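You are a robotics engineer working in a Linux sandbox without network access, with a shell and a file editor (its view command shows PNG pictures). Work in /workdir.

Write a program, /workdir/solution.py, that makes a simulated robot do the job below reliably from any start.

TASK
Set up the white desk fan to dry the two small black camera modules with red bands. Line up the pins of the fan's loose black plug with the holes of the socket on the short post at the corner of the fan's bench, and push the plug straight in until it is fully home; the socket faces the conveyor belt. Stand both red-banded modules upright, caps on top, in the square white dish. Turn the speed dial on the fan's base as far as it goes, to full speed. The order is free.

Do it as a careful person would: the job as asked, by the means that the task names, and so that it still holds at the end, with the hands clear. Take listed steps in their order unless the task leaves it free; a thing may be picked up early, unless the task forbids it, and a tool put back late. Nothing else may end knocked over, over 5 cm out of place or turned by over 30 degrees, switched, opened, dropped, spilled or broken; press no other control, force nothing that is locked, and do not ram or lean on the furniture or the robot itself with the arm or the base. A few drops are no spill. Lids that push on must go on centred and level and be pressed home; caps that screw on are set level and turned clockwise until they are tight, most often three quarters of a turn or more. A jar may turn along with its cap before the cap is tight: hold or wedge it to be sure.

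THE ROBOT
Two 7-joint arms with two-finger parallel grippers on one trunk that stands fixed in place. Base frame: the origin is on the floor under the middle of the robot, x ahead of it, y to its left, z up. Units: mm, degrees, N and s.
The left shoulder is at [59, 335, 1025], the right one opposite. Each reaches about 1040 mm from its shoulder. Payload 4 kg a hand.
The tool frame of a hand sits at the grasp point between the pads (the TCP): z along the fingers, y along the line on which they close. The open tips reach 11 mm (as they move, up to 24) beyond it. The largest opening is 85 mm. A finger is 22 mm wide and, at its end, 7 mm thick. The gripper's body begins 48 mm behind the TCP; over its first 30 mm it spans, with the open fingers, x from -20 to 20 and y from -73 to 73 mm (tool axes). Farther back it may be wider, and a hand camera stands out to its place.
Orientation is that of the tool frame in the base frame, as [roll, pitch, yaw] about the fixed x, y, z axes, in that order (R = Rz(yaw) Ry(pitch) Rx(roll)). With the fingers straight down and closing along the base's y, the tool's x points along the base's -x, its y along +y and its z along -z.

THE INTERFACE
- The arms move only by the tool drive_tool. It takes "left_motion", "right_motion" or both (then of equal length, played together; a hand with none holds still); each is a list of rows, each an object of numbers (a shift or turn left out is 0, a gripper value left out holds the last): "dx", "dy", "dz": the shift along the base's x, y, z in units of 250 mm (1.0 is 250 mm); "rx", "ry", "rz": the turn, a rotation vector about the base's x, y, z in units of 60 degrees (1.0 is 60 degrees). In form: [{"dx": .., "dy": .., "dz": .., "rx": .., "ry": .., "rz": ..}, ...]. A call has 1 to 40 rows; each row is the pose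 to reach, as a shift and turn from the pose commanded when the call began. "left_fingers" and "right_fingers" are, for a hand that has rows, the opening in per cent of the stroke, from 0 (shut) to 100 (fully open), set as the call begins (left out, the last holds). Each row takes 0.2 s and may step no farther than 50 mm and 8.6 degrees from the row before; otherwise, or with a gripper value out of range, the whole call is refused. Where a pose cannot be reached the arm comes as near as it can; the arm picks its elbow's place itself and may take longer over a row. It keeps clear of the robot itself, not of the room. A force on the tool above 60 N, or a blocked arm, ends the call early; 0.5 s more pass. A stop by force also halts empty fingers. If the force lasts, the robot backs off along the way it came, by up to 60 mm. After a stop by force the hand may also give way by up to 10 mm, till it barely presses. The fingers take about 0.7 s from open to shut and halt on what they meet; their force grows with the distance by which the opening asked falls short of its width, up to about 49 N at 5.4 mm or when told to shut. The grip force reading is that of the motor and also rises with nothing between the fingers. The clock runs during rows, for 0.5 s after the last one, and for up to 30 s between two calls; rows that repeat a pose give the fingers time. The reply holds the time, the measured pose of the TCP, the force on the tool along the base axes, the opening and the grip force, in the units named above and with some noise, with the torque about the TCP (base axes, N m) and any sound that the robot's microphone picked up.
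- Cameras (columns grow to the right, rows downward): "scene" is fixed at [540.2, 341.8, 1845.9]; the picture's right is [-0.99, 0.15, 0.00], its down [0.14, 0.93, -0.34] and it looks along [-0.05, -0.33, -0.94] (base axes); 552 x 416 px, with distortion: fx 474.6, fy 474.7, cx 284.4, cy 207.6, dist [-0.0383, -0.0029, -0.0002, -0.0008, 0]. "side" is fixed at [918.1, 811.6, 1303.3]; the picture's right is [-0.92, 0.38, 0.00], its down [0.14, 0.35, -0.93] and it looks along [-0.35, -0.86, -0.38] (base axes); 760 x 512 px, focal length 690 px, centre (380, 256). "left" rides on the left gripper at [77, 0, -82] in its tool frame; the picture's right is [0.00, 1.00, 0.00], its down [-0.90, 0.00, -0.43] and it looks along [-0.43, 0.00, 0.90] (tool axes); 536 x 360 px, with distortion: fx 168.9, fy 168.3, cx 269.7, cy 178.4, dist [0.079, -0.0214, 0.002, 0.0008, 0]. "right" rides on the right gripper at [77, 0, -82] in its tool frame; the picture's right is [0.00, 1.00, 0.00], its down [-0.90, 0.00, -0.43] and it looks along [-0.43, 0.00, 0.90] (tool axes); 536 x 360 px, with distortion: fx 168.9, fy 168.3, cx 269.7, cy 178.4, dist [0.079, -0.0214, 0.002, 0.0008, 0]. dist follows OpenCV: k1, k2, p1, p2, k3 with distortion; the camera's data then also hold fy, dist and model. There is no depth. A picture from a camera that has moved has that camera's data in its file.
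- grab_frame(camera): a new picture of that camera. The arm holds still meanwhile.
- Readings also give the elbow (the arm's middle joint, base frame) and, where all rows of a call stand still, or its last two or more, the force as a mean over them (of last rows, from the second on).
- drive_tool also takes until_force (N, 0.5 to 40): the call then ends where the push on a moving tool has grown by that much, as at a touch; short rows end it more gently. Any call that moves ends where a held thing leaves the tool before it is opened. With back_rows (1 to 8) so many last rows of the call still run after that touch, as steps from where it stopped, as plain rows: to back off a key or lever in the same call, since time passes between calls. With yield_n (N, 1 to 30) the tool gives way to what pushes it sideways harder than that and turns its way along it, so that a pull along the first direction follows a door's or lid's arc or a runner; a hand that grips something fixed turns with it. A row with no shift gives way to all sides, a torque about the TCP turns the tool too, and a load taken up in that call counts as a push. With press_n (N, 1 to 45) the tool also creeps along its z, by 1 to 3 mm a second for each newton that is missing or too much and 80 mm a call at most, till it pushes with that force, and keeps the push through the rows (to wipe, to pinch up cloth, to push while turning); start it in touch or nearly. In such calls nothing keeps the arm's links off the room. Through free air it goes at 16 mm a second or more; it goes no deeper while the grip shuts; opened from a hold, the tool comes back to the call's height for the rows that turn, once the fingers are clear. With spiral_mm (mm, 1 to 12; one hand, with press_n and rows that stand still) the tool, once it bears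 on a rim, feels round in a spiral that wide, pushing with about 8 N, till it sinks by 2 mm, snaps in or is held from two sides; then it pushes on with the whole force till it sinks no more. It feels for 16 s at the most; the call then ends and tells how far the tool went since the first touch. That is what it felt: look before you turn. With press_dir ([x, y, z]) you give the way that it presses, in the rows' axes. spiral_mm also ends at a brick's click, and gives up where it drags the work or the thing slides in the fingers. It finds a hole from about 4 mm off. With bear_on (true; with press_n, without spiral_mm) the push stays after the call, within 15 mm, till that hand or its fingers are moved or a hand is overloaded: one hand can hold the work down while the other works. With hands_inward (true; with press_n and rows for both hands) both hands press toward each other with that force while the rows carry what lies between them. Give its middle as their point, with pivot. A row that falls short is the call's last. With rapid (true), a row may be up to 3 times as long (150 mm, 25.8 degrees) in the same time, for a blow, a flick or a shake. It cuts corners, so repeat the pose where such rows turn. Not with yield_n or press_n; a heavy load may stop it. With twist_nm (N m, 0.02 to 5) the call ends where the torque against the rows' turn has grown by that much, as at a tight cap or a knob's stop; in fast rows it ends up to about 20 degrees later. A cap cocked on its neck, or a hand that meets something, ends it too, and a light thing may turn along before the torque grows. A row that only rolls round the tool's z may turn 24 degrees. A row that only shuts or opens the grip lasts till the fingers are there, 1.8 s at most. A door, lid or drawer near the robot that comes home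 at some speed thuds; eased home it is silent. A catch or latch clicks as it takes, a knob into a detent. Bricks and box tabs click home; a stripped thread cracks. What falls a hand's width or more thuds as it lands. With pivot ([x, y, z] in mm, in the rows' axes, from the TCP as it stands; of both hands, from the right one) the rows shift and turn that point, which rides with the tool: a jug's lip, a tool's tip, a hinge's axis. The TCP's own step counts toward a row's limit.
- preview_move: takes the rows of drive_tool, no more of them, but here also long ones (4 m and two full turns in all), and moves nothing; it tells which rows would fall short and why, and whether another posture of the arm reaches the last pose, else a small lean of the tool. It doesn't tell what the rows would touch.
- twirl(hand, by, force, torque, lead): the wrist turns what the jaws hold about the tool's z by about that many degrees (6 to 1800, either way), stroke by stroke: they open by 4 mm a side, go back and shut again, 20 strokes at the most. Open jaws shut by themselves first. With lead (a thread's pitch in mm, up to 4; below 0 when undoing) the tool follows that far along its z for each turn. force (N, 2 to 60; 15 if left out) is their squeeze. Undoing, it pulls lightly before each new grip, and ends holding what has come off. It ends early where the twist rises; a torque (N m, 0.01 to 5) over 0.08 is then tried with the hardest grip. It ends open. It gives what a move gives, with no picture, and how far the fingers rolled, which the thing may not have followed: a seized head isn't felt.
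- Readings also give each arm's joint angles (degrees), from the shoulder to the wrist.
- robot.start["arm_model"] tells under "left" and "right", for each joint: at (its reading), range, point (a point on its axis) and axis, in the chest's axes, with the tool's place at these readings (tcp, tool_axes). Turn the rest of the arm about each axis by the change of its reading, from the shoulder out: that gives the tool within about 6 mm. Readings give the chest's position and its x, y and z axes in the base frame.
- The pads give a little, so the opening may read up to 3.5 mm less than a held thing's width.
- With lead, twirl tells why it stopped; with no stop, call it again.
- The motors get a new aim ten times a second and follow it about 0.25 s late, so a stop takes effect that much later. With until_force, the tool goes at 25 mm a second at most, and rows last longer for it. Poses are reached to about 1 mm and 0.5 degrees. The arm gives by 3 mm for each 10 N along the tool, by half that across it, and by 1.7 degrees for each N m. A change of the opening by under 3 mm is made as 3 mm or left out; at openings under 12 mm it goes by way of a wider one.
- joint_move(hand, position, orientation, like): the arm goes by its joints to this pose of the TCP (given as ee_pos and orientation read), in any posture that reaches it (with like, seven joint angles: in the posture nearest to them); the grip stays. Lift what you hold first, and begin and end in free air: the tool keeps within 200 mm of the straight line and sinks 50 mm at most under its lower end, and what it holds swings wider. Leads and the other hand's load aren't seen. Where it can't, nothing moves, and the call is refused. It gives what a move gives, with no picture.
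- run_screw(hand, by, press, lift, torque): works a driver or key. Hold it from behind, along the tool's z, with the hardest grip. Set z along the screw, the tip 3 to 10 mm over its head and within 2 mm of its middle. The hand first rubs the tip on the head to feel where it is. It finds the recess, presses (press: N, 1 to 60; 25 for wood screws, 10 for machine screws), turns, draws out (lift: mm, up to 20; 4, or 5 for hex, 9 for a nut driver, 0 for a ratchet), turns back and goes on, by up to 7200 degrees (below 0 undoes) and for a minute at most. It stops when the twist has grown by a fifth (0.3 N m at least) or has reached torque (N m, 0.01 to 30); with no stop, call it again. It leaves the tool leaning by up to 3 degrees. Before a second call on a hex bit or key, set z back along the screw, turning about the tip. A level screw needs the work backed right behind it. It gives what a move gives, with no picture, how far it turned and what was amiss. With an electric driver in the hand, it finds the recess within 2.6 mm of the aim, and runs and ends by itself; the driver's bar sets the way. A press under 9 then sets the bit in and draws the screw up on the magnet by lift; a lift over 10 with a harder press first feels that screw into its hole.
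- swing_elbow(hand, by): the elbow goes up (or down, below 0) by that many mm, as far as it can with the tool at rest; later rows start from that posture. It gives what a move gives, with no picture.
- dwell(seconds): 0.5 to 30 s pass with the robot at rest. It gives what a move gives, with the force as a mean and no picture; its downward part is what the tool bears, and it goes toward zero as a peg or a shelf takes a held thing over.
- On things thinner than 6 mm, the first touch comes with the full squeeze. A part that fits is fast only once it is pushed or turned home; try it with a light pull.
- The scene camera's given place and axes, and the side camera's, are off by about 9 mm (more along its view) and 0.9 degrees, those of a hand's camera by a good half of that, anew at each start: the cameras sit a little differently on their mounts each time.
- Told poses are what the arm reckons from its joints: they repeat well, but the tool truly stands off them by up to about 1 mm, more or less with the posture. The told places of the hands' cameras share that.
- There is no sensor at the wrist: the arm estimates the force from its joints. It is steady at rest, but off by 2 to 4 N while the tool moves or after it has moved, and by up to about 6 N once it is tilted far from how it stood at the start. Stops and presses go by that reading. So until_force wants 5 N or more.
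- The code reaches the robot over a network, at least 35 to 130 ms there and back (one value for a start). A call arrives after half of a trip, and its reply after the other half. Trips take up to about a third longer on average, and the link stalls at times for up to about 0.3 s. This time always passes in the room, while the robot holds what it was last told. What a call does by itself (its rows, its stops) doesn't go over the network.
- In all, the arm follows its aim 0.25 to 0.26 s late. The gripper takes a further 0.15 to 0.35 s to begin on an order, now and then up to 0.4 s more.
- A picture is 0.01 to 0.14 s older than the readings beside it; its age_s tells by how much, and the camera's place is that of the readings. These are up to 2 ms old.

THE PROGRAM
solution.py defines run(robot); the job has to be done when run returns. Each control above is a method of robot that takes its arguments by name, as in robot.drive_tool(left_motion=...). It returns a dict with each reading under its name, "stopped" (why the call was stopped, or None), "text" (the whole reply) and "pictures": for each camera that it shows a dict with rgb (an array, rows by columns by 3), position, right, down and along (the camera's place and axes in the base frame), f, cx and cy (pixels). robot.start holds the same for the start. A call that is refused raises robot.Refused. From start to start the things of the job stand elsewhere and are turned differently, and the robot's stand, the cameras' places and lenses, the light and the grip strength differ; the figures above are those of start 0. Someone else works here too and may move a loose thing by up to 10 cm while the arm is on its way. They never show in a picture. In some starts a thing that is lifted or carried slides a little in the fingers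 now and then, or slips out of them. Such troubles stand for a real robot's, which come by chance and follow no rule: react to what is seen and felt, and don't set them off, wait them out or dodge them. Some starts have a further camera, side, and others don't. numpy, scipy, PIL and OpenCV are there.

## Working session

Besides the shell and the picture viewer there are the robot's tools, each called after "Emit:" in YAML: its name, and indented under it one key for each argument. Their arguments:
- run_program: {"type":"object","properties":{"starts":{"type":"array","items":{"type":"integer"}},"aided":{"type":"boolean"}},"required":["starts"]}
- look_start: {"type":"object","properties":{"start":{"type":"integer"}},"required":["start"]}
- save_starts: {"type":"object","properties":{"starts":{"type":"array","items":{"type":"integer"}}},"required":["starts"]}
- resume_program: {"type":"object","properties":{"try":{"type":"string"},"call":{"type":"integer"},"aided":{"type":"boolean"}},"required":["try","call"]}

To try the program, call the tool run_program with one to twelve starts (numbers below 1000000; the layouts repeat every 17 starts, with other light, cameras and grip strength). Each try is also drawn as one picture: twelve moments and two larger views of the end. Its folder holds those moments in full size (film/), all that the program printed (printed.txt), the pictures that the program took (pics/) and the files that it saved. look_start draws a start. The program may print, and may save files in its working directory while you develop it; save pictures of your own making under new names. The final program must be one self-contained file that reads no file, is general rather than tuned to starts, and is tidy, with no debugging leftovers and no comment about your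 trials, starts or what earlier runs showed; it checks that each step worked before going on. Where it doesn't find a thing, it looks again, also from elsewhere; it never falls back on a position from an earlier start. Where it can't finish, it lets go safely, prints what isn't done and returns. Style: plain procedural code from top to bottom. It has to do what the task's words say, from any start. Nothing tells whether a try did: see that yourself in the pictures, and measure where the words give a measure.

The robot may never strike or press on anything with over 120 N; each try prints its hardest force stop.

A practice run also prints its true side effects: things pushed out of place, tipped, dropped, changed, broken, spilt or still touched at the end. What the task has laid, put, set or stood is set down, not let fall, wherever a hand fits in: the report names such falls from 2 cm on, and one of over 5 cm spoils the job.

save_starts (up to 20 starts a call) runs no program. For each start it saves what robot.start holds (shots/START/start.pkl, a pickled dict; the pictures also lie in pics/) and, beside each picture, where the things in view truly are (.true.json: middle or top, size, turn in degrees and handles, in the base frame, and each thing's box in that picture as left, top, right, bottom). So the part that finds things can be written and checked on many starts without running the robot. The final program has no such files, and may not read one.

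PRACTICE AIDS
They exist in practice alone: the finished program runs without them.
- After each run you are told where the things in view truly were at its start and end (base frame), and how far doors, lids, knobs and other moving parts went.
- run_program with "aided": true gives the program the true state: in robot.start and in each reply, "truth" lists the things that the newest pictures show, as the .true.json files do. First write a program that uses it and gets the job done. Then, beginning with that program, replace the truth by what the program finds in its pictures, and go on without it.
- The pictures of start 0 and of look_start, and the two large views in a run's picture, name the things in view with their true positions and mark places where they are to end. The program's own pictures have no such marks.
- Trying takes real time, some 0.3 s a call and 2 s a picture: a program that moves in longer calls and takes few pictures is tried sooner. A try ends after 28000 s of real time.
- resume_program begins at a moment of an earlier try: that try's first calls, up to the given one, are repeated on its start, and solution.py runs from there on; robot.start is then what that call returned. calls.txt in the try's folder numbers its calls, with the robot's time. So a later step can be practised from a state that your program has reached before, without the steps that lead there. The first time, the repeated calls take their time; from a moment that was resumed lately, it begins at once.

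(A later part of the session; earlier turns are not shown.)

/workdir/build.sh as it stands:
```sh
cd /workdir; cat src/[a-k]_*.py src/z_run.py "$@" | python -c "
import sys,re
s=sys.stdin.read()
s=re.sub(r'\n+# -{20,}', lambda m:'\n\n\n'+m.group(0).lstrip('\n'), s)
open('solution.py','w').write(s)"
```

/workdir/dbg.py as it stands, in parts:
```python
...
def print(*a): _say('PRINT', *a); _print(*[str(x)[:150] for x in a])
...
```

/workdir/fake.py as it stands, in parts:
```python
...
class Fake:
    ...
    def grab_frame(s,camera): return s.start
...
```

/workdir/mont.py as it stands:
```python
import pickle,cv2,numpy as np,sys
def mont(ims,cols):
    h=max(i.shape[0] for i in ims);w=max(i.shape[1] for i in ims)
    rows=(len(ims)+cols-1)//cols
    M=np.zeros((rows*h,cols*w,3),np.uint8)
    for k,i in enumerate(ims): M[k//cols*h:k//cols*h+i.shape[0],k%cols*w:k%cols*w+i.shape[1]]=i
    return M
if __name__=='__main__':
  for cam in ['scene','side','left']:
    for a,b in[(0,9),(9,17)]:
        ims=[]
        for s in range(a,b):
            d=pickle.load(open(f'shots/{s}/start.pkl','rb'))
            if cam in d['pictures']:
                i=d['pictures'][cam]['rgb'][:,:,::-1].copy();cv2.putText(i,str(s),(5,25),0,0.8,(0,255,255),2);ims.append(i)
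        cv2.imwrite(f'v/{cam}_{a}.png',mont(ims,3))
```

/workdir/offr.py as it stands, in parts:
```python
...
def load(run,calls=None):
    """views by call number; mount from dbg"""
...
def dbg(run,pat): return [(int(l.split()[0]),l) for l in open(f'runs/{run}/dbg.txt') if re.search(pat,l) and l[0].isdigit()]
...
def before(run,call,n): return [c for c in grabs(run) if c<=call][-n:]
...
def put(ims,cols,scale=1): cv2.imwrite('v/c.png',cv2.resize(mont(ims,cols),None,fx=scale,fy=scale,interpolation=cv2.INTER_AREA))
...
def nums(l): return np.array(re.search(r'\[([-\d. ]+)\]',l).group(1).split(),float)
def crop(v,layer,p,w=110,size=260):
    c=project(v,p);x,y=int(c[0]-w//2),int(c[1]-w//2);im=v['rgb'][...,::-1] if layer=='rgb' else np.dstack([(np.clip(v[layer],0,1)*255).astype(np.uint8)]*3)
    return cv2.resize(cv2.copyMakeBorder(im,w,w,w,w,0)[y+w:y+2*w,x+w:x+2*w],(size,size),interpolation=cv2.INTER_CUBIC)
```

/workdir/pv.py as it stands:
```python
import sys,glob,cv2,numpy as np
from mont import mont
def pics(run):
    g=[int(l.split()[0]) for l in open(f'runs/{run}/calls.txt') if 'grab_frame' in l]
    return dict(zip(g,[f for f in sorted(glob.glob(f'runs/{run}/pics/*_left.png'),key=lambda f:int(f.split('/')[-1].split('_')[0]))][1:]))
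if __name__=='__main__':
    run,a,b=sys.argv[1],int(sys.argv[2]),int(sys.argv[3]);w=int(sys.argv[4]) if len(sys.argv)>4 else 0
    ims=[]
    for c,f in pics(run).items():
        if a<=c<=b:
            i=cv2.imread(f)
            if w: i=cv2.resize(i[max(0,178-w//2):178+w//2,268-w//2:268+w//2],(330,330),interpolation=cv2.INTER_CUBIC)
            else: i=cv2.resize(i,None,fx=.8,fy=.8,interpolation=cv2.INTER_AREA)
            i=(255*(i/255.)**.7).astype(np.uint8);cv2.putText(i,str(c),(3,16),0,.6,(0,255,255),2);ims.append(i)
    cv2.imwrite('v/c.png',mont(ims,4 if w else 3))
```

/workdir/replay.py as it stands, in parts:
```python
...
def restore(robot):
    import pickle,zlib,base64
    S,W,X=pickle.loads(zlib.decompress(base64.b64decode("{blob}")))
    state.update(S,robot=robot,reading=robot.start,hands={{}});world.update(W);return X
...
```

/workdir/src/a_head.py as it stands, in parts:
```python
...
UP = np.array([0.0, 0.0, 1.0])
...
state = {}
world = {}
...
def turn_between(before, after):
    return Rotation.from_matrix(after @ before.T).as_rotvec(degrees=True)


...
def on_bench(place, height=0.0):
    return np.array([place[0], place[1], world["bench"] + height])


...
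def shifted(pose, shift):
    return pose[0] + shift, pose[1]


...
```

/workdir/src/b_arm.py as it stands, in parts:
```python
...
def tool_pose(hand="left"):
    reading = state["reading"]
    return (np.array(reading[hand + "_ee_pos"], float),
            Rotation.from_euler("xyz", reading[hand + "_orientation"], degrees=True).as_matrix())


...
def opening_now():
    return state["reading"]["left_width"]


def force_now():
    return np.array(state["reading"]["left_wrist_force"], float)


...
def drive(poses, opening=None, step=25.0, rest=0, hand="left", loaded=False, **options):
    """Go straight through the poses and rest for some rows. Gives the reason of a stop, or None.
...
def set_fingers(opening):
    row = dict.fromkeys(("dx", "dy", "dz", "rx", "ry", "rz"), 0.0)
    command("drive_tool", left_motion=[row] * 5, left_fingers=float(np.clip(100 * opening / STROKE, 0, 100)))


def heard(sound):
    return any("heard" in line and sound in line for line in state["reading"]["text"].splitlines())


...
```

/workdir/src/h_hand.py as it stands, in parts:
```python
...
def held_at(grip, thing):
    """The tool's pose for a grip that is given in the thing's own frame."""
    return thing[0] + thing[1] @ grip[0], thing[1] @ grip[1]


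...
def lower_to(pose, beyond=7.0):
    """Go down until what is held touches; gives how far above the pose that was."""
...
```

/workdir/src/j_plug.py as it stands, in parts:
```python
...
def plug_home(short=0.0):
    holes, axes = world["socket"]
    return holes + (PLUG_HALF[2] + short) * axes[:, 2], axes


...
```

```bash
cd /workdir && for s in 8 12 3; do echo == $s; grep -n "" runs/015_start$s/dbg.txt | sed -n '/plan_plugging/,$p' | cut -c1-330 | head -40; done
```

```text
== 8
48:116 t=246 plan_plugging True 
49:121 t=260 still_there True [0.04]
50:123 t=266 pick_up False 
51:129 t=276 drive_tool   ['the left tool went since the first touch: [-5.2, -2.9, 1.0]'] [385.7  34.1 851.5] [6.1 5.9 2.2] 36.0
52:130 t=297 push_in True [1.4  0.19 3.45]
53:142 t=326 plug_depth -0.14692039653650496 [0.24]
54:142 t=326 plug_in None 
55:147 t=334 fit_fan [ 608.7 -156.3] [0.07]
56:147 t=334 fit_knob [ 669.1 -132.1   25.2] [0.04]
57:147 t=334 locate_dial -3.3473922469611708 
58:150 t=339 fit_knob [ 669.3 -132.4   22.6] [0.05]
59:162 t=362 drive_tool   ['heard: click'] [ 672.8 -116.1  816.9] [1.5 0.3 2. ] 42.1
60:174 t=388 drive_tool   ['heard: click'] [ 672.5 -116.2  817.1] [0.2 1.1 0.7] 42.5
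61:185 t=411 fit_fan [ 609.1 -156.5] [0.07]
62:185 t=411 fit_knob [ 668.4 -130.7   81.8] [0.08]
63:185 t=411 locate_dial 121.66721067023414 
64:185 t=411 turn_dial None 
65:185 t=411 PRINT All done.
66:185 t=411 end {'bench': '760.5271681131906', 'fan': '[ 609.1 -156.5]', 'socket': '<[360.7   6.9 845.5] yaw -90 z [0.71, 0.7, 0.0]>', 'dial': '[ 668.4 -130.7]', 'fan_azimuth': '23.485675148345784', 'dish': '[826.7  52.9  62.2]', 'pushed': 'True'} [ 0.2  7.3  1.2 -0.2  0.  -0. ] cpu 16.946291032
== 12
51:115 t=245 plan_plugging False 
52:115 t=245 yaw_to_socket -30.407640058640908 
53:115 t=245 plan_relay True 
54:120 t=260 still_there True [0.03]
55:122 t=266 pick_up False 
56:126 t=271 drive_tool STOP stopped in row 8 (left hand): the force on the tool changed by as much as was asked;   [500.8 111.7 807.1] [ 0.  -1.   1.3] 35.9
57:126 t=273 lower_to 0.4401450833738636 
58:129 t=280 relay [497.  105.  791.1] 
59:135 t=293 fit_plug <[489.9  74.3 784. ] yaw -211 z [-0.35, -0.57, 0.74]> (([0.05]), [(0.4739032464732418)], (0.021055847))
60:142 t=307 fit_plug <[489.8  74.2 783.9] yaw -212 z [-0.37, -0.56, 0.74]> (([0.07]), [(0.22219395891443128)], (0.012793052))
61:142 t=307 yaw_to_socket -13.063156784522391 
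62:142 t=307 plan_plugging False 
63:142 t=307 yaw_to_socket -13.063156784522391 
64:142 t=307 plan_relay True 
65:147 t=318 still_there True [0.05]
66:149 t=325 pick_up False 
67:153 t=329 drive_tool STOP stopped in row 8 (left hand): the force on the tool changed by as much as was asked;   [495.5 102.6 798.8] [ 0.9 -0.3  1.3] 35.9
68:153 t=331 lower_to 1.1158512646385361 
69:156 t=337 relay [497.  105.  783.6] 
70:163 t=355 fit_plug <[500.4 105.1 782.1] yaw -231 z [0.57, 0.43, -0.7]> (([0.05]), [(1.6220172365692633)], (0.0))
71:174 t=378 fit_plug <[500.5 106.  783.5] yaw -231 z [-0.52, -0.43, 0.74]> (([0.05]), [(-0.15229198278484546)], (0.0005609626))
72:174 t=378 yaw_to_socket 6.083054449972053 
73:174 t=378 plan_plugging False 
74:174 t=378 yaw_to_socket 6.083054449972053 
75:174 t=378 plan_relay True 
76:177 t=384 still_there True [0.07]
77:179 t=390 pick_up False 
78:183 t=394 drive_tool STOP stopped in row 8 (left hand): the force on the tool changed by as much as was asked;   [495.4 104.3 797.4] [ 0.  -0.2  1.2] 35.9
79:183 t=396 lower_to -0.2653311926907236 
80:186 t=402 relay [497.  105.  783.6] 
81:193 t=420 fit_plug <[497.4 104.8 782.4] yaw -230 z [0.58, 0.43, -0.69]> (([0.05]), [(1.627370049233832)], (0.0002761083))
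82:201 t=443 fit_plug <[497.6 105.4 783.2] yaw -230 z [-0.53, -0.42, 0.74]> (([0.05]), [(-0.31617069872743286)], (0.0015792565))
83:201 t=443 yaw_to_socket 5.898224843403057 
84:201 t=443 plan_plugging False 
85:201 t=443 yaw_to_socket 5.898224843403057 
86:201 t=443 plan_relay True 
87:204 t=449 still_there True [0.05]
88:206 t=456 pick_up False 
89:210 t=460 drive_tool STOP stopped in row 8 (left hand): the force on the tool changed by as much as was asked;   [495.  103.7 798.3] [-0.4 -0.2  0.6] 35.9
90:210 t=462 lower_to 0.7927424779253442 
== 3
205:520 t=1097 plan_plugging True 
206:525 t=1112 still_there True [0.04]
207:527 t=1119 pick_up False 
208:536 t=1135 drive_tool STOP stopped in row 3 (left hand): it sank and bears again, or is held from two sides; the ['the left tool went since the first touch: [-2.9, -4.5, 5.7]'] [394.8  41.7 855.6] [ 5.   2.6 -2.8] 36.0
209:536 t=1148 push_in False [-0.12  5.22 19.42]
210:536 t=1148 PRINT plug_in: the pins did not go into the holes
211:546 t=1166 drive_tool STOP stopped in row 5 (left hand): the force on the tool changed by as much as was asked;   [487.  100.2 814.3] [ 1.2 -1.7 -1.3] 36.5
212:547 t=1168 drive_tool STOP stopped in row 4 (left hand): the force on the tool changed by as much as was asked;   [486.7 100.3 814.3] [ 1.6 -0.8 -0.5] 36.5
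213:547 t=1169 lower_to 8.408218699955 
214:558 t=1192 plug_depth None [0.86]
215:560 t=1194 calibrate 1 
216:562 t=1197 calibrate 2 
217:564 t=1201 calibrate 3 
218:566 t=1204 calibrate 4 
219:568 t=1207 calibrate 5 
220:571 t=1211 calibrate 6 
221:580 t=1226 fit_dish [832.3   6.   27.5] [0.02]
222:580 t=1226 plug_places [[491. 123.]] 
223:587 t=1241 fit_plug <[492.2 128.9 787.4] yaw -27 z [-0.69, -0.02, 0.72]> (([0.03]), [(-0.10653839071608218)], (0.0))
224:597 t=1268 fit_plug <[492.2 128.9 787.7] yaw -27 z [-0.69, -0.03, 0.73]> (([0.04]), [(0.12724638999304716)], (0.0053049084))
225:597 t=1268 yaw_to_socket 162.43597325743332 
226:597 t=1268 plan_plugging True 
227:600 t=1278 still_there True [0.04]
228:602 t=1285 pick_up False 
229:610 t=1301 drive_tool STOP stopped in row 3 (left hand): it sank and bears again, or is held from two sides; the ['the left tool went since the first touch: [-9.4, -10.0, 1.7]', 'heard: snap'] [382.2  28.9 853.6] [ 4.3  3.3 -2.9] 36.0
230:610 t=1306 push_in True [-0.4   3.04  1.36]
231:622 t=1335 plug_depth -0.22836803481886175 [0.07]
232:622 t=1335 plug_in None 
233:627 t=1344 fit_fan [ 608.5 -153.4] [0.04]
234:627 t=1344 fit_knob [ 669.1 -130.5   20. ] [0.14]
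235:627 t=1344 locate_dial 0.7445806455271793 
236:630 t=1348 fit_knob [ 668.7 -131.6   41.4] [0.14]
237:641 t=1370 drive_tool   ['heard: click'] [ 672.8 -115.3  816.7] [ 3.9 -1.2 -2.5] 30.5
238:653 t=1393 drive_tool   ['heard: click'] [ 672.4 -114.9  816.6] [ 0.9  1.  -2.7] 30.7
239:661 t=1409 fit_fan [ 607.7 -153. ] [0.04]
240:661 t=1409 fit_knob None [0.3]
241:661 t=1409 fit_knob None [0.53]
242:661 t=1409 fit_knob None [0.45]
243:665 t=1415 fit_fan [ 608.  -153.6] [0.05]
244:665 t=1415 fit_knob [ 669.4 -131.9   79.7] [0.17]
```

```bash
cd /workdir && for s in 8 12; do grep -n "spiral" runs/015_start$s/calls.txt | cut -c1-200; grep -c REFUSED runs/015_start$s/dbg.txt; done; sed -n 124,134p runs/015_start8/calls.txt | cut -c1-200; for d in runs/013* runs/014* runs/015*; do echo $d $(grep -E "push_in|first touch|snap" $d/dbg.txt | cut -c1-300 | tr '\n' '|'); done | cut -c1-700
```

```text
0
0
124 267.7 s drive_tool
125 269.5 s drive_tool
126 271.3 s drive_tool
127 274.5 s drive_tool
128 275.5 s drive_tool
129 293.3 s drive_tool
130 296.9 s drive_tool
131 299.7 s drive_tool
132 301.3 s drive_tool
133 303.5 s drive_tool
134 306.3 s joint_move
runs/013_start0 144 t=306 drive_tool STOP stopped in row 3 (left hand): it sank and bears again, or is held from two sides; the commanded pose is now the measured one ['heard: snap'] [417.3 63.1 851.6] [ 1.7 4. -1. ] 35.9|144 t=316 push_in [0.2 0.6 1.3] |the left tool went since the first touch: [-9.7, -9.0, 0.4]|heard: snap|
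runs/014_start1 137 t=292 drive_tool STOP stopped in row 3 (left hand): it sank and bears again, or is held from two sides; the ['the left tool went since the first touch: [-10.2, -9.4, 0.3]', 'heard: snap'] [380. 26.7 851.2] [ 0.8 3.2 -1.3] 36.0|137 t=297 push_in [ 0.3 -0.2 -0.5] |
runs/014_start12
runs/014_start13 173 t=373 drive_tool STOP stopped in row 3 (left hand): it sank and bears again, or is held from two sides; the ['the left tool went since the first touch: [-9.6, -9.1, -0.6]', 'heard: snap'] [415.6 62.4 850.8] [ 2.3 -1.5 -1.8] 35.9|173 t=383 push_in [-0.3 -0.7 0.3] |
runs/014_start16 172 t=388 drive_tool STOP stopped in row 3 (left hand): it sank and bears again, or is held from two sides; the ['the left tool went since the first touch: [-9.9, -10.1, 1.5]', 'heard: snap'] [381.3 27.3 851.5] [1.3 3.8 0.5] 35.9|172 t=393 push_in [-0.3 0.7 0.2] |
runs/014_start2 142 t=304 drive_tool STOP stopped in row 3 (left hand): it sank and bears again, or is held from two sides; the ['the left tool went since the first touch: [-9.0, -9.7, -0.1]', 'heard: snap'] [452.3 27.1 851.4] [3.3 5.1 1.2] 35.9|142 t=314 push_in [-0.3 0.5 0.7] |
runs/014_start3
runs/014_start4 205 t=473 drive_tool STOP stopped in row 3 (left hand): it sank and bears again, or is held from two sides; the ['the left tool went since the first touch: [-9.8, -9.2, 0.5]', 'heard: snap'] [380.8 27.6 851.1] [ 1.4 -1.8 1.6] 36.0|205 t=487 push_in [0.5 0. 0.1] |
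runs/014_start7
runs/015_start10 134 t=293 drive_tool STOP stopped in row 3 (left hand): it sank and bears again, or is held from two sides; the ['the left tool went since the first touch: [-9.3, -9.9, 0.5]', 'heard: snap'] [380.9 28. 851.5] [ 0.2 -0.8 -3. ] 36.0|134 t=298 push_in True [-0.32 0.1 0.6 ]|
runs/015_start12 297 t=668 drive_tool STOP stopped in row 3 (left hand): it sank and bears again, or is held from two sides; the ['the left tool went since the first touch: [-2.2, -1.5, 0.9]'] [388.5 36.3 851.6] [-0.7 1.5 -0.3] 35.9|298 t=681 push_in False [ 1.15 0.65 11.6 ]|
runs/015_start13 163 t=363 drive_tool STOP stopped in row 3 (left hand): it sank and bears again, or is held from two sides; the ['the left tool went since the first touch: [-9.3, -10.1, 1.6]', 'heard: snap'] [416.4 62.6 852.1] [ 3.4 0.6 -0.7] 35.9|163 t=374 push_in True [-0.58 0.84 1.12]|
runs/015_start3 70 t=152 drive_tool ['heard: snap'] [817.5 14.1 799.1] [ 0.7 -0.4 -1.4] 34.3|89 t=194 drive_tool ['heard: snap'] [850. 1.4 798.7] [-0.2 -0.7 -1.1] 33.6|536 t=1135 drive_tool STOP stopped in row 3 (left hand): it sank and bears again, or is held from two sides; the ['the left tool went since the first touch: [-2.9, -4.5, 5.7]'] [394.8 41.7 855.6] [ 5. 2.6 -2.8] 36.0|536 t=1148 push_in False [-0.12 5.22 19.42]|610 t=1301 drive_tool STOP stopped in row 3 (left hand): it sank and bears again, or is held from two sides; the ['the left tool went since the first touch: [-9.4, -10.0, 1.7]', 'heard: snap'] [382.2 28.9 853.6] [ 4.3 3.3 -2.9] 36.0|610 t=1306 push_in True [-0.4 3.04 1.36
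runs/015_start4 158 t=359 drive_tool STOP stopped in row 3 (left hand): it sank and bears again, or is held from two sides; the ['the left tool went since the first touch: [-10.0, -10.1, 2.8]', 'heard: snap'] [380.3 26.7 852.7] [1.8 1.1 3.7] 36.0|158 t=373 push_in True [ 0.58 1.7 -0.65]|
runs/015_start5 168 t=353 drive_tool STOP stopped in row 3 (left hand): it sank and bears again, or is held from two sides; the ['the left tool went since the first touch: [-9.4, -10.2, 1.1]', 'heard: snap'] [450.9 26.7 850.5] [-1.3 1.5 -4.6] 35.8|168 t=364 push_in True [-0.72 -0.63 -0.84]|
runs/015_start6 124 t=270 drive_tool STOP stopped in row 3 (left hand): it sank and bears again, or is held from two sides; the ['the left tool went since the first touch: [-9.8, -9.5, -0.7]', 'heard: snap'] [380.6 27.4 850.7] [ 1.6 3.1 -0.8] 36.0|124 t=275 push_in True [-0.24 -0.23 0.82]|
runs/015_start7 127 t=281 drive_tool STOP stopped in row 3 (left hand): it sank and bears again, or is held from two sides; the ['the left tool went since the first touch: [-10.0, -10.1, 1.4]', 'heard: snap'] [415.3 61.9 851.6] [ 0.7 4.9 -5.6] 36.0|127 t=291 push_in True [ 0.28 0.43 -0.63]|
runs/015_start8 129 t=276 drive_tool ['the left tool went since the first touch: [-5.2, -2.9, 1.0]'] [385.7 34.1 851.5] [6.1 5.9 2.2] 36.0|130 t=297 push_in True [1.4 0.19 3.45]|
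runs/015_start9 134 t=289 drive_tool STOP stopped in row 3 (left hand): it sank and bears again, or is held from two sides; the ['the left tool went since the first touch: [-9.8, -10.8, 0.7]', 'heard: snap'] [380.7 96.5 850.9] [ 2.4 1.2 -2.2] 36.0|134 t=295 push_in True [-1.26 0.09 -0.86]|
```

```bash
cd /workdir && cat > x_push.py <<'EOF'


def run(robot):
    np.set_printoptions(precision=1, suppress=True, linewidth=200)
    X = restore(robot)
    holes, axes = world["socket"]
    goal = held_at(X["grip"], plug_home())
    state["aim"] = tool_pose()
    print("f0", force_now() @ axes, (tool_pose()[0] - goal[0]) @ axes, "tool z", tool_pose()[1][:, 2] @ axes)
    f0 = force_now()
    for short in np.arange(22, -22, -2.0):
        stop = drive([shifted(goal, short * axes[:, 2])], step=2, rest=2, loaded=True)
        f = (force_now() - f0) @ axes
        print(short, (tool_pose()[0] - goal[0]) @ axes, f, turn_between(goal[1], tool_pose()[1]) @ axes, np.array(state["reading"]["left_moment"]) @ axes, opening_now(), "SNAP" if heard("snap") else "", (stop or "")[:30])
        if stop or f[2] > 54: break
    robot.grab_frame(camera="left")
EOF
bash build.sh snap_015_start12_296.py x_push.py; sed -n 292,299p runs/015_start12/calls.txt
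```

```text
292 659.3 s drive_tool
293 660.5 s drive_tool
294 663.5 s drive_tool
295 666.6 s drive_tool
296 667.6 s drive_tool
297 677.2 s drive_tool
298 680.8 s drive_tool
299 681.6 s drive_tool
```

Emit:
resume_program:
  try: "015_start12"
  call: 296

```text
start 12: the program ran to its end; ended at 696 s after 23 calls; force stops 0; side effects: fan plug is still touched; picture: runs/016_start12/film.png
truly, at the start (base frame, mm): desk fan plug middle [429.0, -18.0, 781.0], turned 166.0 degrees; socket middle [352.0, -1.0, 845.0], turned 135.0 degrees; red-banded reject module middle [636.0, 141.0, 770.0], turned 135.0 degrees; weighing dish top [878.0, -26.0, 763.0], turned 143.0 degrees; red-banded reject module middle [544.0, 191.0, 770.0], turned 135.0 degrees; desk fan speed dial middle [669.0, -133.0, 807.0], turned to 0.0 degrees (shut 0.0, open 120.0); desk fan vanes middle [643.0, -143.0, 1025.0], turned to -0.0 degrees (shut 0.0, open 180.0); desk fan middle [604.0, -157.0, 959.0], turned 110.0 degrees; round cap middle [544.0, 191.0, 777.0], turned 135.0 degrees; desk fan cord middle [498.0, 22.0, 771.0]; round cap middle [636.0, 141.0, 777.0], turned 135.0 degrees
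truly, at the end (base frame, mm): desk fan plug middle [364.0, 11.0, 845.0], turned 136.0 degrees; socket middle [352.0, -1.0, 845.0], turned 135.0 degrees; red-banded reject module middle [902.0, -40.0, 774.0], turned 155.0 degrees; weighing dish top [878.0, -26.0, 763.0], turned 143.0 degrees; red-banded reject module middle [868.0, -14.0, 774.0], turned 135.0 degrees; desk fan speed dial middle [669.0, -133.0, 807.0], turned to 0.0 degrees (shut 0.0, open 120.0); desk fan cord middle [469.0, 4.0, 771.0]; desk fan middle [604.0, -157.0, 959.0], turned 110.0 degrees; desk fan vanes middle [643.0, -143.0, 1025.0], turned to 0.0 degrees (shut 0.0, open 180.0)
truly, parts that move: desk fan speed dial turns from 0 (shut) to 120 (open) degrees: 0 at the start, 0 to 0 on the way, 0 at the end; desk fan vanes turns from 0 (shut) to 180 (open) degrees: -0 at the start, -0 to -0 on the way, 0 at the end; belt speed dial turns from 0 (shut) to 180 (open) degrees: 0 at the start, 0 to 0 on the way, 0 at the end; belt main switch turns from 0 (shut) to 90 (open) degrees: 0 at the start, 0 to 0 on the way, 0 at the end; emergency stop knob slides from 0 (shut) to 7 (open) mm: 0 at the start, 0 to 0 on the way, 0 at the end
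f0 [1.8 1.3 0.5] [-0.  -0.1 24.1] tool z [ 0.  -0.4 -0.9]
22.0 [ 0.4 -0.4 22.6] [-0.1 -0.2  0.6] [-0.1 -0.1 -0.2] [-0.2  0.4 -0.1] 35.9  
20.0 [ 0.2 -0.2 19.8] [ 0.1 -0.4  0. ] [-0.1 -0.1 -0.2] [-0.4  0.3 -0.1] 35.9  
18.0 [ 0.  -0.5 17.7] [ 0.7 -0.6 -0.4] [-0.2 -0.1 -0.2] [-0.5  0.4 -0.2] 35.9  
16.0 [ 0.3 -0.4 15.9] [ 2.  -3.2  0.2] [-0.4 -0.3 -0.1] [-0.6  0.3 -0. ] 35.9  
14.0 [ 0.3 -0.5 15.3] [ 1.8 -3.   1.3] [-0.4 -0.3 -0.1] [-0.6  0.2 -0.1] 35.9  
12.0 [ 0.5 -0.4 14.5] [ 1.7 -3.   3.9] [-0.5 -0.2 -0.1] [-0.5  0.3 -0. ] 35.9  
10.0 [ 0.4 -0.4 14.1] [ 3.6 -2.7  6.6] [-0.5 -0.2 -0.1] [-0.5  0.2 -0.1] 35.9  
8.0 [ 0.6 -0.4 13.9] [ 3.3 -2.7  9.5] [-0.6 -0.1 -0.1] [-0.5  0.2 -0.1] 35.9  
6.0 [ 0.5 -0.4 13.5] [ 5.  -2.8 11.8] [-0.6 -0.1 -0.1] [-0.5  0.2 -0.1] 35.9  
4.0 [ 0.7 -0.5 12.9] [ 5.2 -2.9 14. ] [-0.6  0.  -0.1] [-0.4  0.2 -0.1] 35.9  
2.0 [ 0.7 -0.8 12.7] [ 7.  -2.1 17.7] [-0.2  0.1 -0.1] [-0.5  0.1 -0.1] 35.9  
0.0 [ 0.6 -1.1 10.2] [ 6.2 -2.3 16.7] [ 0.   0.  -0.1] [-0.4  0.1 -0.1] 35.9  
-2.0 [ 0.6 -1.  10.2] [ 6.4 -2.  19.5] [ 0.   0.1 -0.1] [-0.4  0.1 -0. ] 35.9  
-4.0 [ 0.6 -1.  10. ] [ 8.  -1.8 23.3] [-0.1  0.1 -0.1] [-0.4  0.  -0.1] 35.9  
-6.0 [ 0.7 -1.1  9.5] [ 7.4 -2.3 25.1] [-0.1  0.2 -0.1] [-0.5  0.2 -0.2] 35.9  
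-8.0 [ 0.6 -1.1  9.5] [ 9.1 -1.8 28.8] [-0.1  0.1 -0.1] [-0.4  0.  -0. ] 35.9  
-10.0 [ 0.9 -1.   9.5] [ 7.8 -2.2 31.5] [-0.1  0.2 -0.1] [-0.4 -0.1 -0. ] 35.9  
-12.0 [ 0.8 -1.   9.4] [ 9.4 -1.9 35.4] [-0.1  0.2 -0.1] [-0.4 -0.1 -0. ] 35.9  
-14.0 [ 0.8 -1.   9.4] [11.4 -1.6 38.9] [-0.1  0.2 -0.1] [-0.4 -0.1 -0.1] 35.9  
-16.0 [ 0.8 -1.   9.3] [10.4 -1.  41.6] [-0.2  0.2 -0.1] [-0.3 -0.1 -0. ] 35.9  
-18.0 [ 0.3 -1.5  6.9] [10.7 -2.3 39.3] [-0.   0.2 -0.1] [-0.1 -0.2 -0.1] 35.9  
-20.0 [ 0.6 -2.   4.2] [10.2 -2.7 39.5] [-0.   0.4 -0.1] [-0.  -0.4  0.1] 35.9
```

```bash
cd /workdir && cat > x_push.py <<'EOF'


def run(robot):
    np.set_printoptions(precision=1, suppress=True, linewidth=200)
    X = restore(robot)
    holes, axes = world["socket"]
    goal = held_at(X["grip"], plug_home())
    state["aim"] = tool_pose()
    drive([shifted(goal, 20 * axes[:, 2])], step=2, rest=2, loaded=True)
    f0 = force_now()
    side = np.zeros(2)
    for short in np.arange(16, -40, -3.0):
        stop = drive([shifted(goal, axes @ np.r_[side, short])], step=2, rest=2, loaded=True)
        f = (force_now() - f0) @ axes
        print(short, side, (tool_pose()[0] - goal[0]) @ axes, f, turn_between(goal[1], tool_pose()[1]) @ axes, np.array(state["reading"]["left_moment"]) @ axes, opening_now(), "SNAP" if heard("snap") else "", (stop or "")[:30])
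        side += 0.25 * f[:2] * [1, 0.5]
        if stop or f[2] > 52 or heard("snap"): break
    robot.grab_frame(camera="left")
EOF
bash build.sh snap_015_start12_296.py x_push.py
```

```text
(no output)
```

Emit:
resume_program:
  try: "015_start12"
  call: 296

```text
start 12: the program ran to its end; ended at 692 s after 18 calls; force stops 0; side effects: fan plug is still touched; picture: runs/017_start12/film.png
truly, at the start (base frame, mm): desk fan plug middle [429.0, -18.0, 781.0], turned 166.0 degrees; socket middle [352.0, -1.0, 845.0], turned 135.0 degrees; red-banded reject module middle [636.0, 141.0, 770.0], turned 135.0 degrees; weighing dish top [878.0, -26.0, 763.0], turned 143.0 degrees; red-banded reject module middle [544.0, 191.0, 770.0], turned 135.0 degrees; desk fan speed dial middle [669.0, -133.0, 807.0], turned to 0.0 degrees (shut 0.0, open 120.0); desk fan vanes middle [643.0, -143.0, 1025.0], turned to -0.0 degrees (shut 0.0, open 180.0); desk fan middle [604.0, -157.0, 959.0], turned 110.0 degrees; round cap middle [544.0, 191.0, 777.0], turned 135.0 degrees; desk fan cord middle [498.0, 22.0, 771.0]; round cap middle [636.0, 141.0, 777.0], turned 135.0 degrees
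truly, at the end (base frame, mm): desk fan plug middle [362.0, 9.0, 845.0], turned 136.0 degrees; socket middle [352.0, -1.0, 845.0], turned 135.0 degrees; red-banded reject module middle [902.0, -40.0, 774.0], turned 155.0 degrees; weighing dish top [878.0, -26.0, 763.0], turned 143.0 degrees; red-banded reject module middle [868.0, -14.0, 774.0], turned 135.0 degrees; desk fan speed dial middle [669.0, -133.0, 807.0], turned to 0.0 degrees (shut 0.0, open 120.0); desk fan cord middle [467.0, 2.0, 771.0]; desk fan middle [604.0, -157.0, 959.0], turned 110.0 degrees; desk fan vanes middle [643.0, -143.0, 1025.0], turned to 0.0 degrees (shut 0.0, open 180.0)
truly, parts that move: desk fan speed dial turns from 0 (shut) to 120 (open) degrees: 0 at the start, 0 to 0 on the way, 0 at the end; desk fan vanes turns from 0 (shut) to 180 (open) degrees: -0 at the start, -0 to -0 on the way, 0 at the end
16.0 [0. 0.] [ 0.3 -0.5 16.1] [ 2.3 -1.9  1.4] [-0.3 -0.3 -0.1] [-0.4  0.3 -0. ] 35.9  
13.0 [ 0.6 -0.2] [ 0.4 -0.6 15.1] [ 2.  -2.4  3.5] [-0.4 -0.3 -0.1] [-0.5  0.4 -0.1] 35.9  
10.0 [ 1.1 -0.5] [ 0.5 -0.7 14.5] [ 2.2 -0.6  7.5] [-0.3  0.  -0.2] [-0.5  0.4 -0.1] 35.9  
7.0 [ 1.6 -0.6] [ 0.8 -0.7 13.5] [ 1.7 -0.5 11.4] [-0.4  0.3 -0.2] [-0.5  0.4  0.1] 35.9  
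4.0 [ 2.  -0.7] [ 0.9 -0.5 12.6] [ 2.7 -0.5 14.6] [-0.4  0.3 -0.2] [-0.4  0.4  0.1] 35.9  
1.0 [ 2.7 -0.7] [ 1.  -0.8 10.3] [ 1.3 -1.4 16.3] [-0.4  0.4 -0.2] [-0.4  0.3  0. ] 35.9  
-2.0 [ 3.  -0.9] [ 1.  -0.8 10.3] [ 1.4 -1.2 19.8] [-0.4  0.5 -0.2] [-0.3  0.2  0.1] 35.9  
-5.0 [ 3.4 -1.1] [ 1.1 -0.8 10.3] [ 2.1 -1.2 25.1] [-0.4  0.5 -0.2] [-0.3 -0.   0.1] 35.9  
-8.0 [ 3.9 -1.2] [ 1.2 -0.8 10.2] [ 2.7 -1.2 29.2] [-0.4  0.6 -0.2] [-0.3  0.4 -0.1] 35.9  
-11.0 [ 4.6 -1.4] [ 1.2 -0.8 10. ] [ 1.2 -2.1 31.4] [-0.5  0.8 -0.2] [-0.2  0.5 -0.2] 35.9  
-14.0 [ 4.9 -1.6] [ 1.2 -0.8  9.9] [ 3.1  0.8 38.5] [-0.5  0.9 -0.2] [-0.2  0.2  0. ] 35.9  
-17.0 [ 5.7 -1.5] [ 1.2 -0.8  9.8] [ 2.1 -1.  42.7] [-0.7  1.  -0.2] [-0.2 -0.   0.1] 35.9  
-20.0 [ 6.2 -1.6] [ 1.2 -1.8  4.7] [-2.1 -2.1 38.5] [-0.4  1.2 -0.2] [-0.1 -0.2  0.2] 35.9  
-23.0 [ 5.7 -1.9] [ 1.2 -1.8  4.4] [ 2.7 -0.4 45.1] [-0.6  1.3 -0.2] [-0.1  0.1  0.2] 35.9  
-26.0 [ 6.4 -2. ] [ 1.2 -1.8  4. ] [ 1.2  0.1 46.1] [-0.6  1.5 -0.3] [-0.4 -0.1  0.3] 35.9  
-29.0 [ 6.7 -1.9] [ 1.2 -2.1  0.3] [ 2.1 -0.1 45.9] [-0.5  1.4 -0.3] [-0.3  0.1  0.1] 35.9 SNAP
```

```bash
cd /workdir && ls runs/015_start3 runs/015_start3/film; grep -n "snap" runs/01[345]*/dbg.txt | grep -v "first touch" | cut -c1-200; sed -n 18,45p runs/015_start3/dbg.txt | cut -c1-220; python - <<'EOF'
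import pickle,numpy as np
st,L=pickle.load(open('runs/015_start3/log.pkl','rb'))
for i in range(62,72):
    n,k,o=L[i]
    if n=='grab_frame' or isinstance(o,str):continue
    print(i+1,n,{a:b for a,b in k.items() if 'motion' not in a},o['left_ee_pos'],o['left_orientation'],o['left_wrist_force'],o['left_width'],o['left_gripper_force'])
print(L[69][2]['text'])
EOF
```

```text
runs/015_start3:
calls.txt
dbg.txt
film
film.png
log.pkl
pics
printed.txt
solution.py

runs/015_start3/film:
00_0s.png
01_37s.png
02_92s.png
03_141s.png
04_222s.png
05_315s.png
06_496s.png
07_688s.png
08_852s.png
09_999s.png
10_1235s.png
11_1416s.png
runs/013_start0/dbg.txt:47:144 t=306 drive_tool STOP stopped in row 3 (left hand): it sank and bears again, or is held from two sides; the commanded pose is now the measured one ['heard: snap'] [417.3
runs/013_start0/dbg.txt:72:heard: snap
runs/015_start3/dbg.txt:31:70 t=152 drive_tool   ['heard: snap'] [817.5  14.1 799.1] [ 0.7 -0.4 -1.4] 34.3
runs/015_start3/dbg.txt:42:89 t=194 drive_tool   ['heard: snap'] [850.    1.4 798.7] [-0.2 -0.7 -1.1] 33.6
41 t=72 fit_module <[636.5 144.2 770.7] yaw 7 z [0.0, 0.0, 1.0]> (([ 74.89, 102.44, 180.75]), (0.1325642), (0.5212439))
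41 t=72 fit_module <[544.7 193.3 770.7] yaw 1 z [0.0, 0.0, 1.0]> (([107.71, 137.94, 226.23]), (0.119408265), (0.5622166))
41 t=72 fit_module None (([869.59, 846.27, 863.59]), (0.9739698), (3.005444))
41 t=72 fit_module None (([1020.57,  983.25,  990.49]), (1.0900024), (3.151383))
49 t=92 fit_module <[636.7 142.8 770.7] yaw 17 z [0.0, 0.0, 1.0]> (([108.87, 200.24, 399.93]), (0.1001606), (0.31590638))
59 t=122 fit_module <[544.7 191.9 770.7] yaw -4 z [0.0, 0.0, 1.0]> (([159.39, 341.79, 464.04]), (0.075534195), (0.40327907))
59 t=122 plan_move_to_dish True 
62 t=137 still_there True [0.09]
64 t=143 pick_up False 
66 t=144 drive_tool   ['heard: pop'] [818.   14.6 849.7] [ 0.  -0.7 -0.6] 25.2
67 t=148 fit_dish [831.3   6.7  27.7] [0.]
69 t=150 drive_tool STOP stopped in row 8 (left hand): the force on the tool changed by as much as was asked;   [818.3  13.5 799.1] [ 0.1 -0.2 -1.1] 25.2
69 t=152 lower_to 1.908596100828504 
70 t=152 drive_tool   ['heard: snap'] [817.5  14.1 799.1] [ 0.7 -0.4 -1.4] 34.3
78 t=169 fit_dish [830.3   6.7  27.7] [0.]
78 t=169 module_places [[815.  18.], [1043. -132.], [ 944. -258.], [1067. -141.], [ 953. -276.]] 
78 t=169 fit_module <[818.6  13.9 773.7] yaw -0 z [0.0, 0.0, 1.0]> (([219.67, 288.98, 476.97]), (0.26146328), (0.48804894))
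78 t=169 plan_move_to_dish True 
81 t=177 still_there True [0.05]
83 t=181 drive_tool   ['heard: pop'] [542.9 193.6 794.6] [ 0.3 -0.2 -0.1] 25.2
83 t=183 pick_up False 
86 t=190 fit_dish [832.    6.2  27.6] [0.]
88 t=192 drive_tool STOP stopped in row 8 (left hand): the force on the tool changed by as much as was asked;   [850.8   1.1 798.7] [-0.5 -0.1 -0.6] 25.2
88 t=194 lower_to 1.6280613178647627 
89 t=194 drive_tool   ['heard: snap'] [850.    1.4 798.7] [-0.2 -0.7 -1.1] 33.6
97 t=211 fit_dish [830.6   6.7  27.6] [0.01]
97 t=211 module_places [[845.   3.], [815.  18.], [1046. -132.], [ 944. -258.], [1067. -141.]] 
97 t=211 fit_module None (([802.88, 821.68, 963.05]), (0.31782812), (0.43966925))
63 drive_tool {'until_force': 10, 'left_fingers': 49.411764705882355} [637.1, 143.2, 794.2] [-179.7, -25.0, -43.1] [0.5, 1.6, -0.8] 42.5 0.1
64 drive_tool {'left_fingers': 0.0} [637.1, 143.3, 794.4] [-179.7, -25.0, -43.1] [0.5, 1.5, -0.8] 25.2 43.5
65 drive_tool {} [636.3, 142.6, 852.2] [179.8, -25.1, -42.9] [0.2, -0.8, -1.8] 25.2 43.0
66 drive_tool {} [818.0, 14.6, 849.7] [-179.8, -24.7, -23.5] [0.0, -0.7, -0.6] 25.2 42.3
68 drive_tool {'until_force': 9} [817.2, 14.0, 813.8] [-180.0, -25.2, -23.0] [0.2, 0.3, -1.4] 25.2 42.4
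69 drive_tool {'until_force': 5} [818.3, 13.5, 799.1] [-179.9, -25.2, -23.0] [0.1, -0.2, -1.1] 25.2 42.3
70 drive_tool {'left_fingers': 40.0} [817.5, 14.1, 799.1] [-179.9, -25.2, -23.0] [0.7, -0.4, -1.4] 34.3 0.1
71 drive_tool {} [817.8, 13.4, 850.6] [179.8, -24.8, -22.9] [-0.8, 0.3, -2.3] 34.3 0.1
72 drive_tool {'left_fingers': 100.0} [817.9, 14.0, 851.6] [179.8, -24.9, -22.9] [-0.5, -1.0, -1.0] 85.2 0.1
time: 154.2
left_ee_pos: [817.5, 14.1, 799.1]
left_orientation: [-179.9, -25.2, -23.0]
left_wrist_force: [0.7, -0.4, -1.4]
left_mean force: [-0.11, -0.15, -1.89]
left_moment: [0.14, 0.08, 0.0]
left_width: 34.3
left_gripper_force: 0.1
left_joint angles: [19.0, 69.1, -11.9, 40.0, 14.2, 46.6, -5.4]
left_elbow: [433.0, 207.0, 1176.1]
right_ee_pos: [259.9, -379.8, 1199.5]
right_orientation: [180.0, 0.1, -179.9]
right_wrist_force: [-0.3, -0.3, 1.5]
right_mean force: [-0.32, -0.3, 1.5]
right_moment: [0.02, -0.06, -0.03]
right_width: 85.2
right_gripper_force: 0.0
right_joint angles: [36.0, -18.5, 30.0, 90.6, 9.5, 105.2, 175.4]
right_elbow: [-42.1, -412.0, 1425.0]
left joints allow a turn about the tool's z of: [190.0, -190.0]
chest position: [-0.0, 0.0, 1024.7]
chest axes: [[1.0, 0.0, 0.0], [0.0, 1.0, 0.0], [0.0, 0.0, 1.0]]
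heard: snap
```

```bash
cd /workdir && grep -l "pop" runs/01[345]*/dbg.txt; grep -h "heard" runs/01[345]*/dbg.txt | grep -o "heard: [a-z, ]*" | sort | uniq -c; cat shots/3/pics/*left*.true.json 2>/dev/null | head -c 1500; ls shots | head -30; ls shots/3; python - <<'EOF'
import pickle,numpy as np,glob
for d in sorted(glob.glob('runs/01[45]*')):
    st,L=pickle.load(open(d+'/log.pkl','rb'))
    print(d,[(o['left_width'],o['left_gripper_force']) for n,k,o in L if n=='drive_tool' and k.get('left_fingers')==0.0 and not isinstance(o,str)][:4])
EOF
```

```text
runs/015_start3/dbg.txt
     34 heard: click
      2 heard: pop
     17 heard: snap
{"time_s": 0.0, "things": [{"name": "desk fan plug", "centre": [494.0, 99.0, 779.0], "size": [36.0, 40.0, 43.0], "yaw": -100.0, "tilt": 28, "foot_top_z": [751.0, 808.0], "box": [232, 142, 249, 164]}, {"name": "socket", "centre": [352.0, -1.0, 845.0], "size": [84.0, 84.0, 22.0], "yaw": 135.0, "tilt": 90, "foot_top_z": [803.0, 887.0], "box": [150, 73, 200, 118]}, {"name": "red-banded reject module", "centre": [636.0, 141.0, 770.0], "size": [25.0, 25.0, 20.0], "yaw": 135.0, "tilt": 0, "foot_top_z": [760.0, 780.0]}, {"name": "weighing dish", "top": [830.0, 6.0, 763.0], "size": [118.0, 118.0], "yaw": 118.0}, {"name": "red-banded reject module", "centre": [544.0, 191.0, 770.0], "size": [25.0, 25.0, 20.0], "yaw": 135.0, "tilt": 0, "foot_top_z": [760.0, 780.0]}, {"name": "desk fan speed dial", "centre": [669.0, -133.0, 807.0], "handles": [[669.0, -133.0, 806.0]], "moves": "turns", "axis": [0.0, 0.0, -1.0], "pivot": [669.0, -133.0, 796.0], "now": 0.0, "shut_open": [0.0, 120.0], "box": [154, 211, 170, 225]}, {"name": "desk fan vanes", "centre": [643.0, -143.0, 1025.0], "moves": "turns", "axis": [-0.94, -0.34, 0.0], "pivot": [618.0, -152.0, 1025.0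], "now": -0.0, "shut_open": [0.0, 180.0], "box": [-37, 235, 120, 371]}, {"name": "desk fan", "centre": [604.0, -157.0, 959.0], "size": [268.0, 220.0, 399.0], "yaw": 110.0, "tilt": 0, "foot_top_z": [760.0, 1159.0], "handles": [[608.0, -156.0, 897.0]], "box": [-43, 157, 194, 379]}, {"name": "round cap", "centre": [544.0, 191.0, 777.0], "size": [0
1
10
11
12
13
14
15
16
2
3
4
5
6
7
8
9
pics
start.pklTraceback (most recent call last):
  File "<stdin>", line 3, in <module>
FileNotFoundError: [Errno 2] No such file or directory: 'runs/014_start1/log.pkl'
```

```bash
cd /workdir && python - <<'EOF'
import pickle,numpy as np,glob,json
for d in sorted(glob.glob('runs/015*')):
    st,L=pickle.load(open(d+'/log.pkl','rb'))
    print(d,[(o['left_width'],o['left_gripper_force']) for n,k,o in L if n=='drive_tool' and k.get('left_fingers')==0.0 and not isinstance(o,str)][:4])
for f in glob.glob('shots/3/pics/*.true.json')[:1]:
    print([t for t in json.load(open(f))['things'] if 'cap' in t['name']])
EOF
python replay.py 015_start3 82
cat > x_grip.py <<'EOF'


def run(robot):
    np.set_printoptions(precision=1, suppress=True, linewidth=200)
    X = restore(robot)
    def rep(t): print(t, tool_pose()[0], opening_now(), state["reading"]["left_gripper_force"], [l for l in state["reading"]["text"].splitlines() if "heard" in l])
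    here = tool_pose()
    for ask in (24, 23, 22, 21, 0):
        set_fingers(ask); rep(f"grip {ask}")
        drive([shifted(here, 50 * UP), shifted(here, [30, 30, 50]), shifted(here, 50 * UP)], step=18); rep("carry")
        lower_to(here); rep("down")
        set_fingers(42); rep("open")
        drive([here], rest=1)
EOF
bash build.sh snap_015_start3_82.py x_grip.py
```

```text
runs/015_start10 [(24.5, 44.1), (26.0, 43.8), (36.0, 43.3)]
runs/015_start12 [(24.8, 58.7), (25.9, 58.2), (35.9, 58.6), (35.9, 58.8)]
runs/015_start13 [(24.8, 55.2), (24.4, 54.7), (35.9, 55.3), (35.9, 53.6)]
runs/015_start3 [(25.2, 43.5), (25.2, 43.0), (36.5, 42.4), (36.0, 42.5)]
runs/015_start4 [(24.8, 46.0), (25.2, 45.9), (36.0, 46.1), (36.0, 45.6)]
runs/015_start5 [(25.3, 42.5), (25.3, 42.6), (35.8, 42.9), (35.8, 42.6)]
runs/015_start6 [(24.0, 59.6), (24.8, 59.3), (36.0, 59.6)]
runs/015_start7 [(24.4, 44.8), (24.8, 44.7), (36.0, 44.4)]
runs/015_start8 [(25.2, 58.7), (25.2, 59.1), (36.0, 57.5)]
runs/015_start9 [(25.7, 34.9), (25.7, 34.7), (36.0, 34.5)]
[{'name': 'round cap', 'centre': [544.0, 191.0, 777.0], 'size': [24.0, 24.0, 11.0], 'yaw': 135.0, 'tilt': 0, 'foot_top_z': [771.0, 782.0], 'box': [457, 280, 469, 290]}, {'name': 'round cap', 'centre': [636.0, 141.0, 777.0], 'size': [24.0, 24.0, 11.0], 'yaw': 135.0, 'tilt': 0, 'foot_top_z': [771.0, 782.0], 'box': [446, 308, 460, 320]}]
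310428 ['modules', 'module', 'others', 'way', 'goal']
```

Emit:
resume_program:
  try: "015_start3"
  call: 82

```text
start 3: the program ran to its end; ended at 240 s after 30 calls; force stops 0; side effects: none; picture: runs/018_start3/film.png
truly, at the start (base frame, mm): desk fan plug middle [494.0, 99.0, 779.0], turned -100.0 degrees; socket middle [352.0, -1.0, 845.0], turned 135.0 degrees; red-banded reject module middle [636.0, 141.0, 770.0], turned 135.0 degrees; weighing dish top [830.0, 6.0, 763.0], turned 118.0 degrees; red-banded reject module middle [544.0, 191.0, 770.0], turned 135.0 degrees; desk fan speed dial middle [669.0, -133.0, 807.0], turned to 0.0 degrees (shut 0.0, open 120.0); desk fan vanes middle [643.0, -143.0, 1025.0], turned to -0.0 degrees (shut 0.0, open 180.0); desk fan middle [604.0, -157.0, 959.0], turned 110.0 degrees; round cap middle [544.0, 191.0, 777.0], turned 135.0 degrees; desk fan cord middle [482.0, 28.0, 773.0]; round cap middle [636.0, 141.0, 777.0], turned 135.0 degrees
truly, at the end (base frame, mm): desk fan plug middle [494.0, 99.0, 779.0], turned -100.0 degrees; socket middle [352.0, -1.0, 845.0], turned 135.0 degrees; red-banded reject module middle [819.0, 13.0, 774.0], turned 154.0 degrees; weighing dish top [830.0, 6.0, 763.0], turned 118.0 degrees; red-banded reject module middle [546.0, 190.0, 770.0], turned 136.0 degrees; desk fan speed dial middle [669.0, -133.0, 807.0], turned to 0.0 degrees (shut 0.0, open 120.0); round cap middle [546.0, 190.0, 778.0], turned 136.0 degrees; desk fan cord middle [482.0, 28.0, 773.0]; round cap middle [819.0, 13.0, 781.0], turned 156.0 degrees; weighing dish middle [830.0, 6.0, 780.0], turned 118.0 degrees; desk fan middle [604.0, -157.0, 959.0], turned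 110.0 degrees; desk fan vanes middle [643.0, -143.0, 1025.0], turned to -0.0 degrees (shut 0.0, open 180.0)
truly, parts that move: desk fan speed dial turns from 0 (shut) to 120 (open) degrees: 0 at the start, 0 to 0 on the way, 0 at the end; desk fan vanes turns from 0 (shut) to 180 (open) degrees: -0 at the start, -0 to -0 on the way, -0 at the end; belt speed dial turns from 0 (shut) to 180 (open) degrees: 0 at the start, 0 to 0 on the way, 0 at the end; belt main switch turns from 0 (shut) to 90 (open) degrees: 0 at the start, 0 to 0 on the way, 0 at the end; belt stop button slides from 0 (shut) to 4 (open) mm: -0 at the start, -0 to -0 on the way, -0 at the end; tester hood turns from 0 (shut) to 105 (open) degrees: -0 at the start, -0 to -0 on the way, -0 at the end
grip 24 [543.  193.4 794.3] 25.2 3.4 []
carry [542.8 193.5 843.5] 25.2 4.4 []
down [543.4 192.9 793.9] 25.2 4.4 []
open [543.5 192.9 793.9] 41.5 0.0 []
grip 23 [542.8 194.3 794.2] 25.2 16.5 []
carry [542.4 193.1 844.1] 25.2 17.3 []
down [542.5 193.4 794.1] 25.2 16.3 []
open [542.5 193.5 794.1] 42.0 0.0 []
grip 22 [543.2 192.9 794.1] 25.2 16.4 []
carry [542.2 193.7 843.8] 25.2 19.5 []
down [542.3 193.  794.3] 25.2 19.4 []
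open [542.5 192.9 794.3] 42.0 0.0 []
grip 21 [543.2 194.  794.2] 25.2 16.6 []
carry [542.8 193.5 844.1] 25.2 16.7 []
down [542.5 192.7 794.3] 25.2 17.3 []
open [542.6 192.6 794.3] 42.0 0.2 []
grip 0 [543.6 193.7 796. ] 24.0 42.6 ['heard: pop']
carry [542.1 193.  842.6] 24.0 42.8 []
down [543.1 192.7 796.1] 24.0 43.1 []
open [543.2 193.5 796.1] 42.0 0.1 []
```

```bash
cd /workdir && cat > q4.py <<'EOF'
from offr import *
ims=[]
for run in ['015_start3','015_start8','015_start5']:
    c=[c for c,l in dbg(run,'module_places') if c>60][1 if run!='015_start3' else 1]
    calls=before(run,c,2);V=load(run,calls)
    d=nums([l for k,l in dbg(run,'fit_dish') if k<=c][-1]);world['dish']=d
    for k in calls:
        v=V[k];p=on_bench(d,12)
        v['d13']=v['thing']-cv2.morphologyEx(v['white'],cv2.MORPH_OPEN,cv2.getStructuringElement(cv2.MORPH_ELLIPSE,(15,15)))
        ims+=[crop(v,l,p,120,220) for l in ('rgb','dark','d13')]
put(ims,6)
EOF
python q4.py
```

```text
(no output)
```

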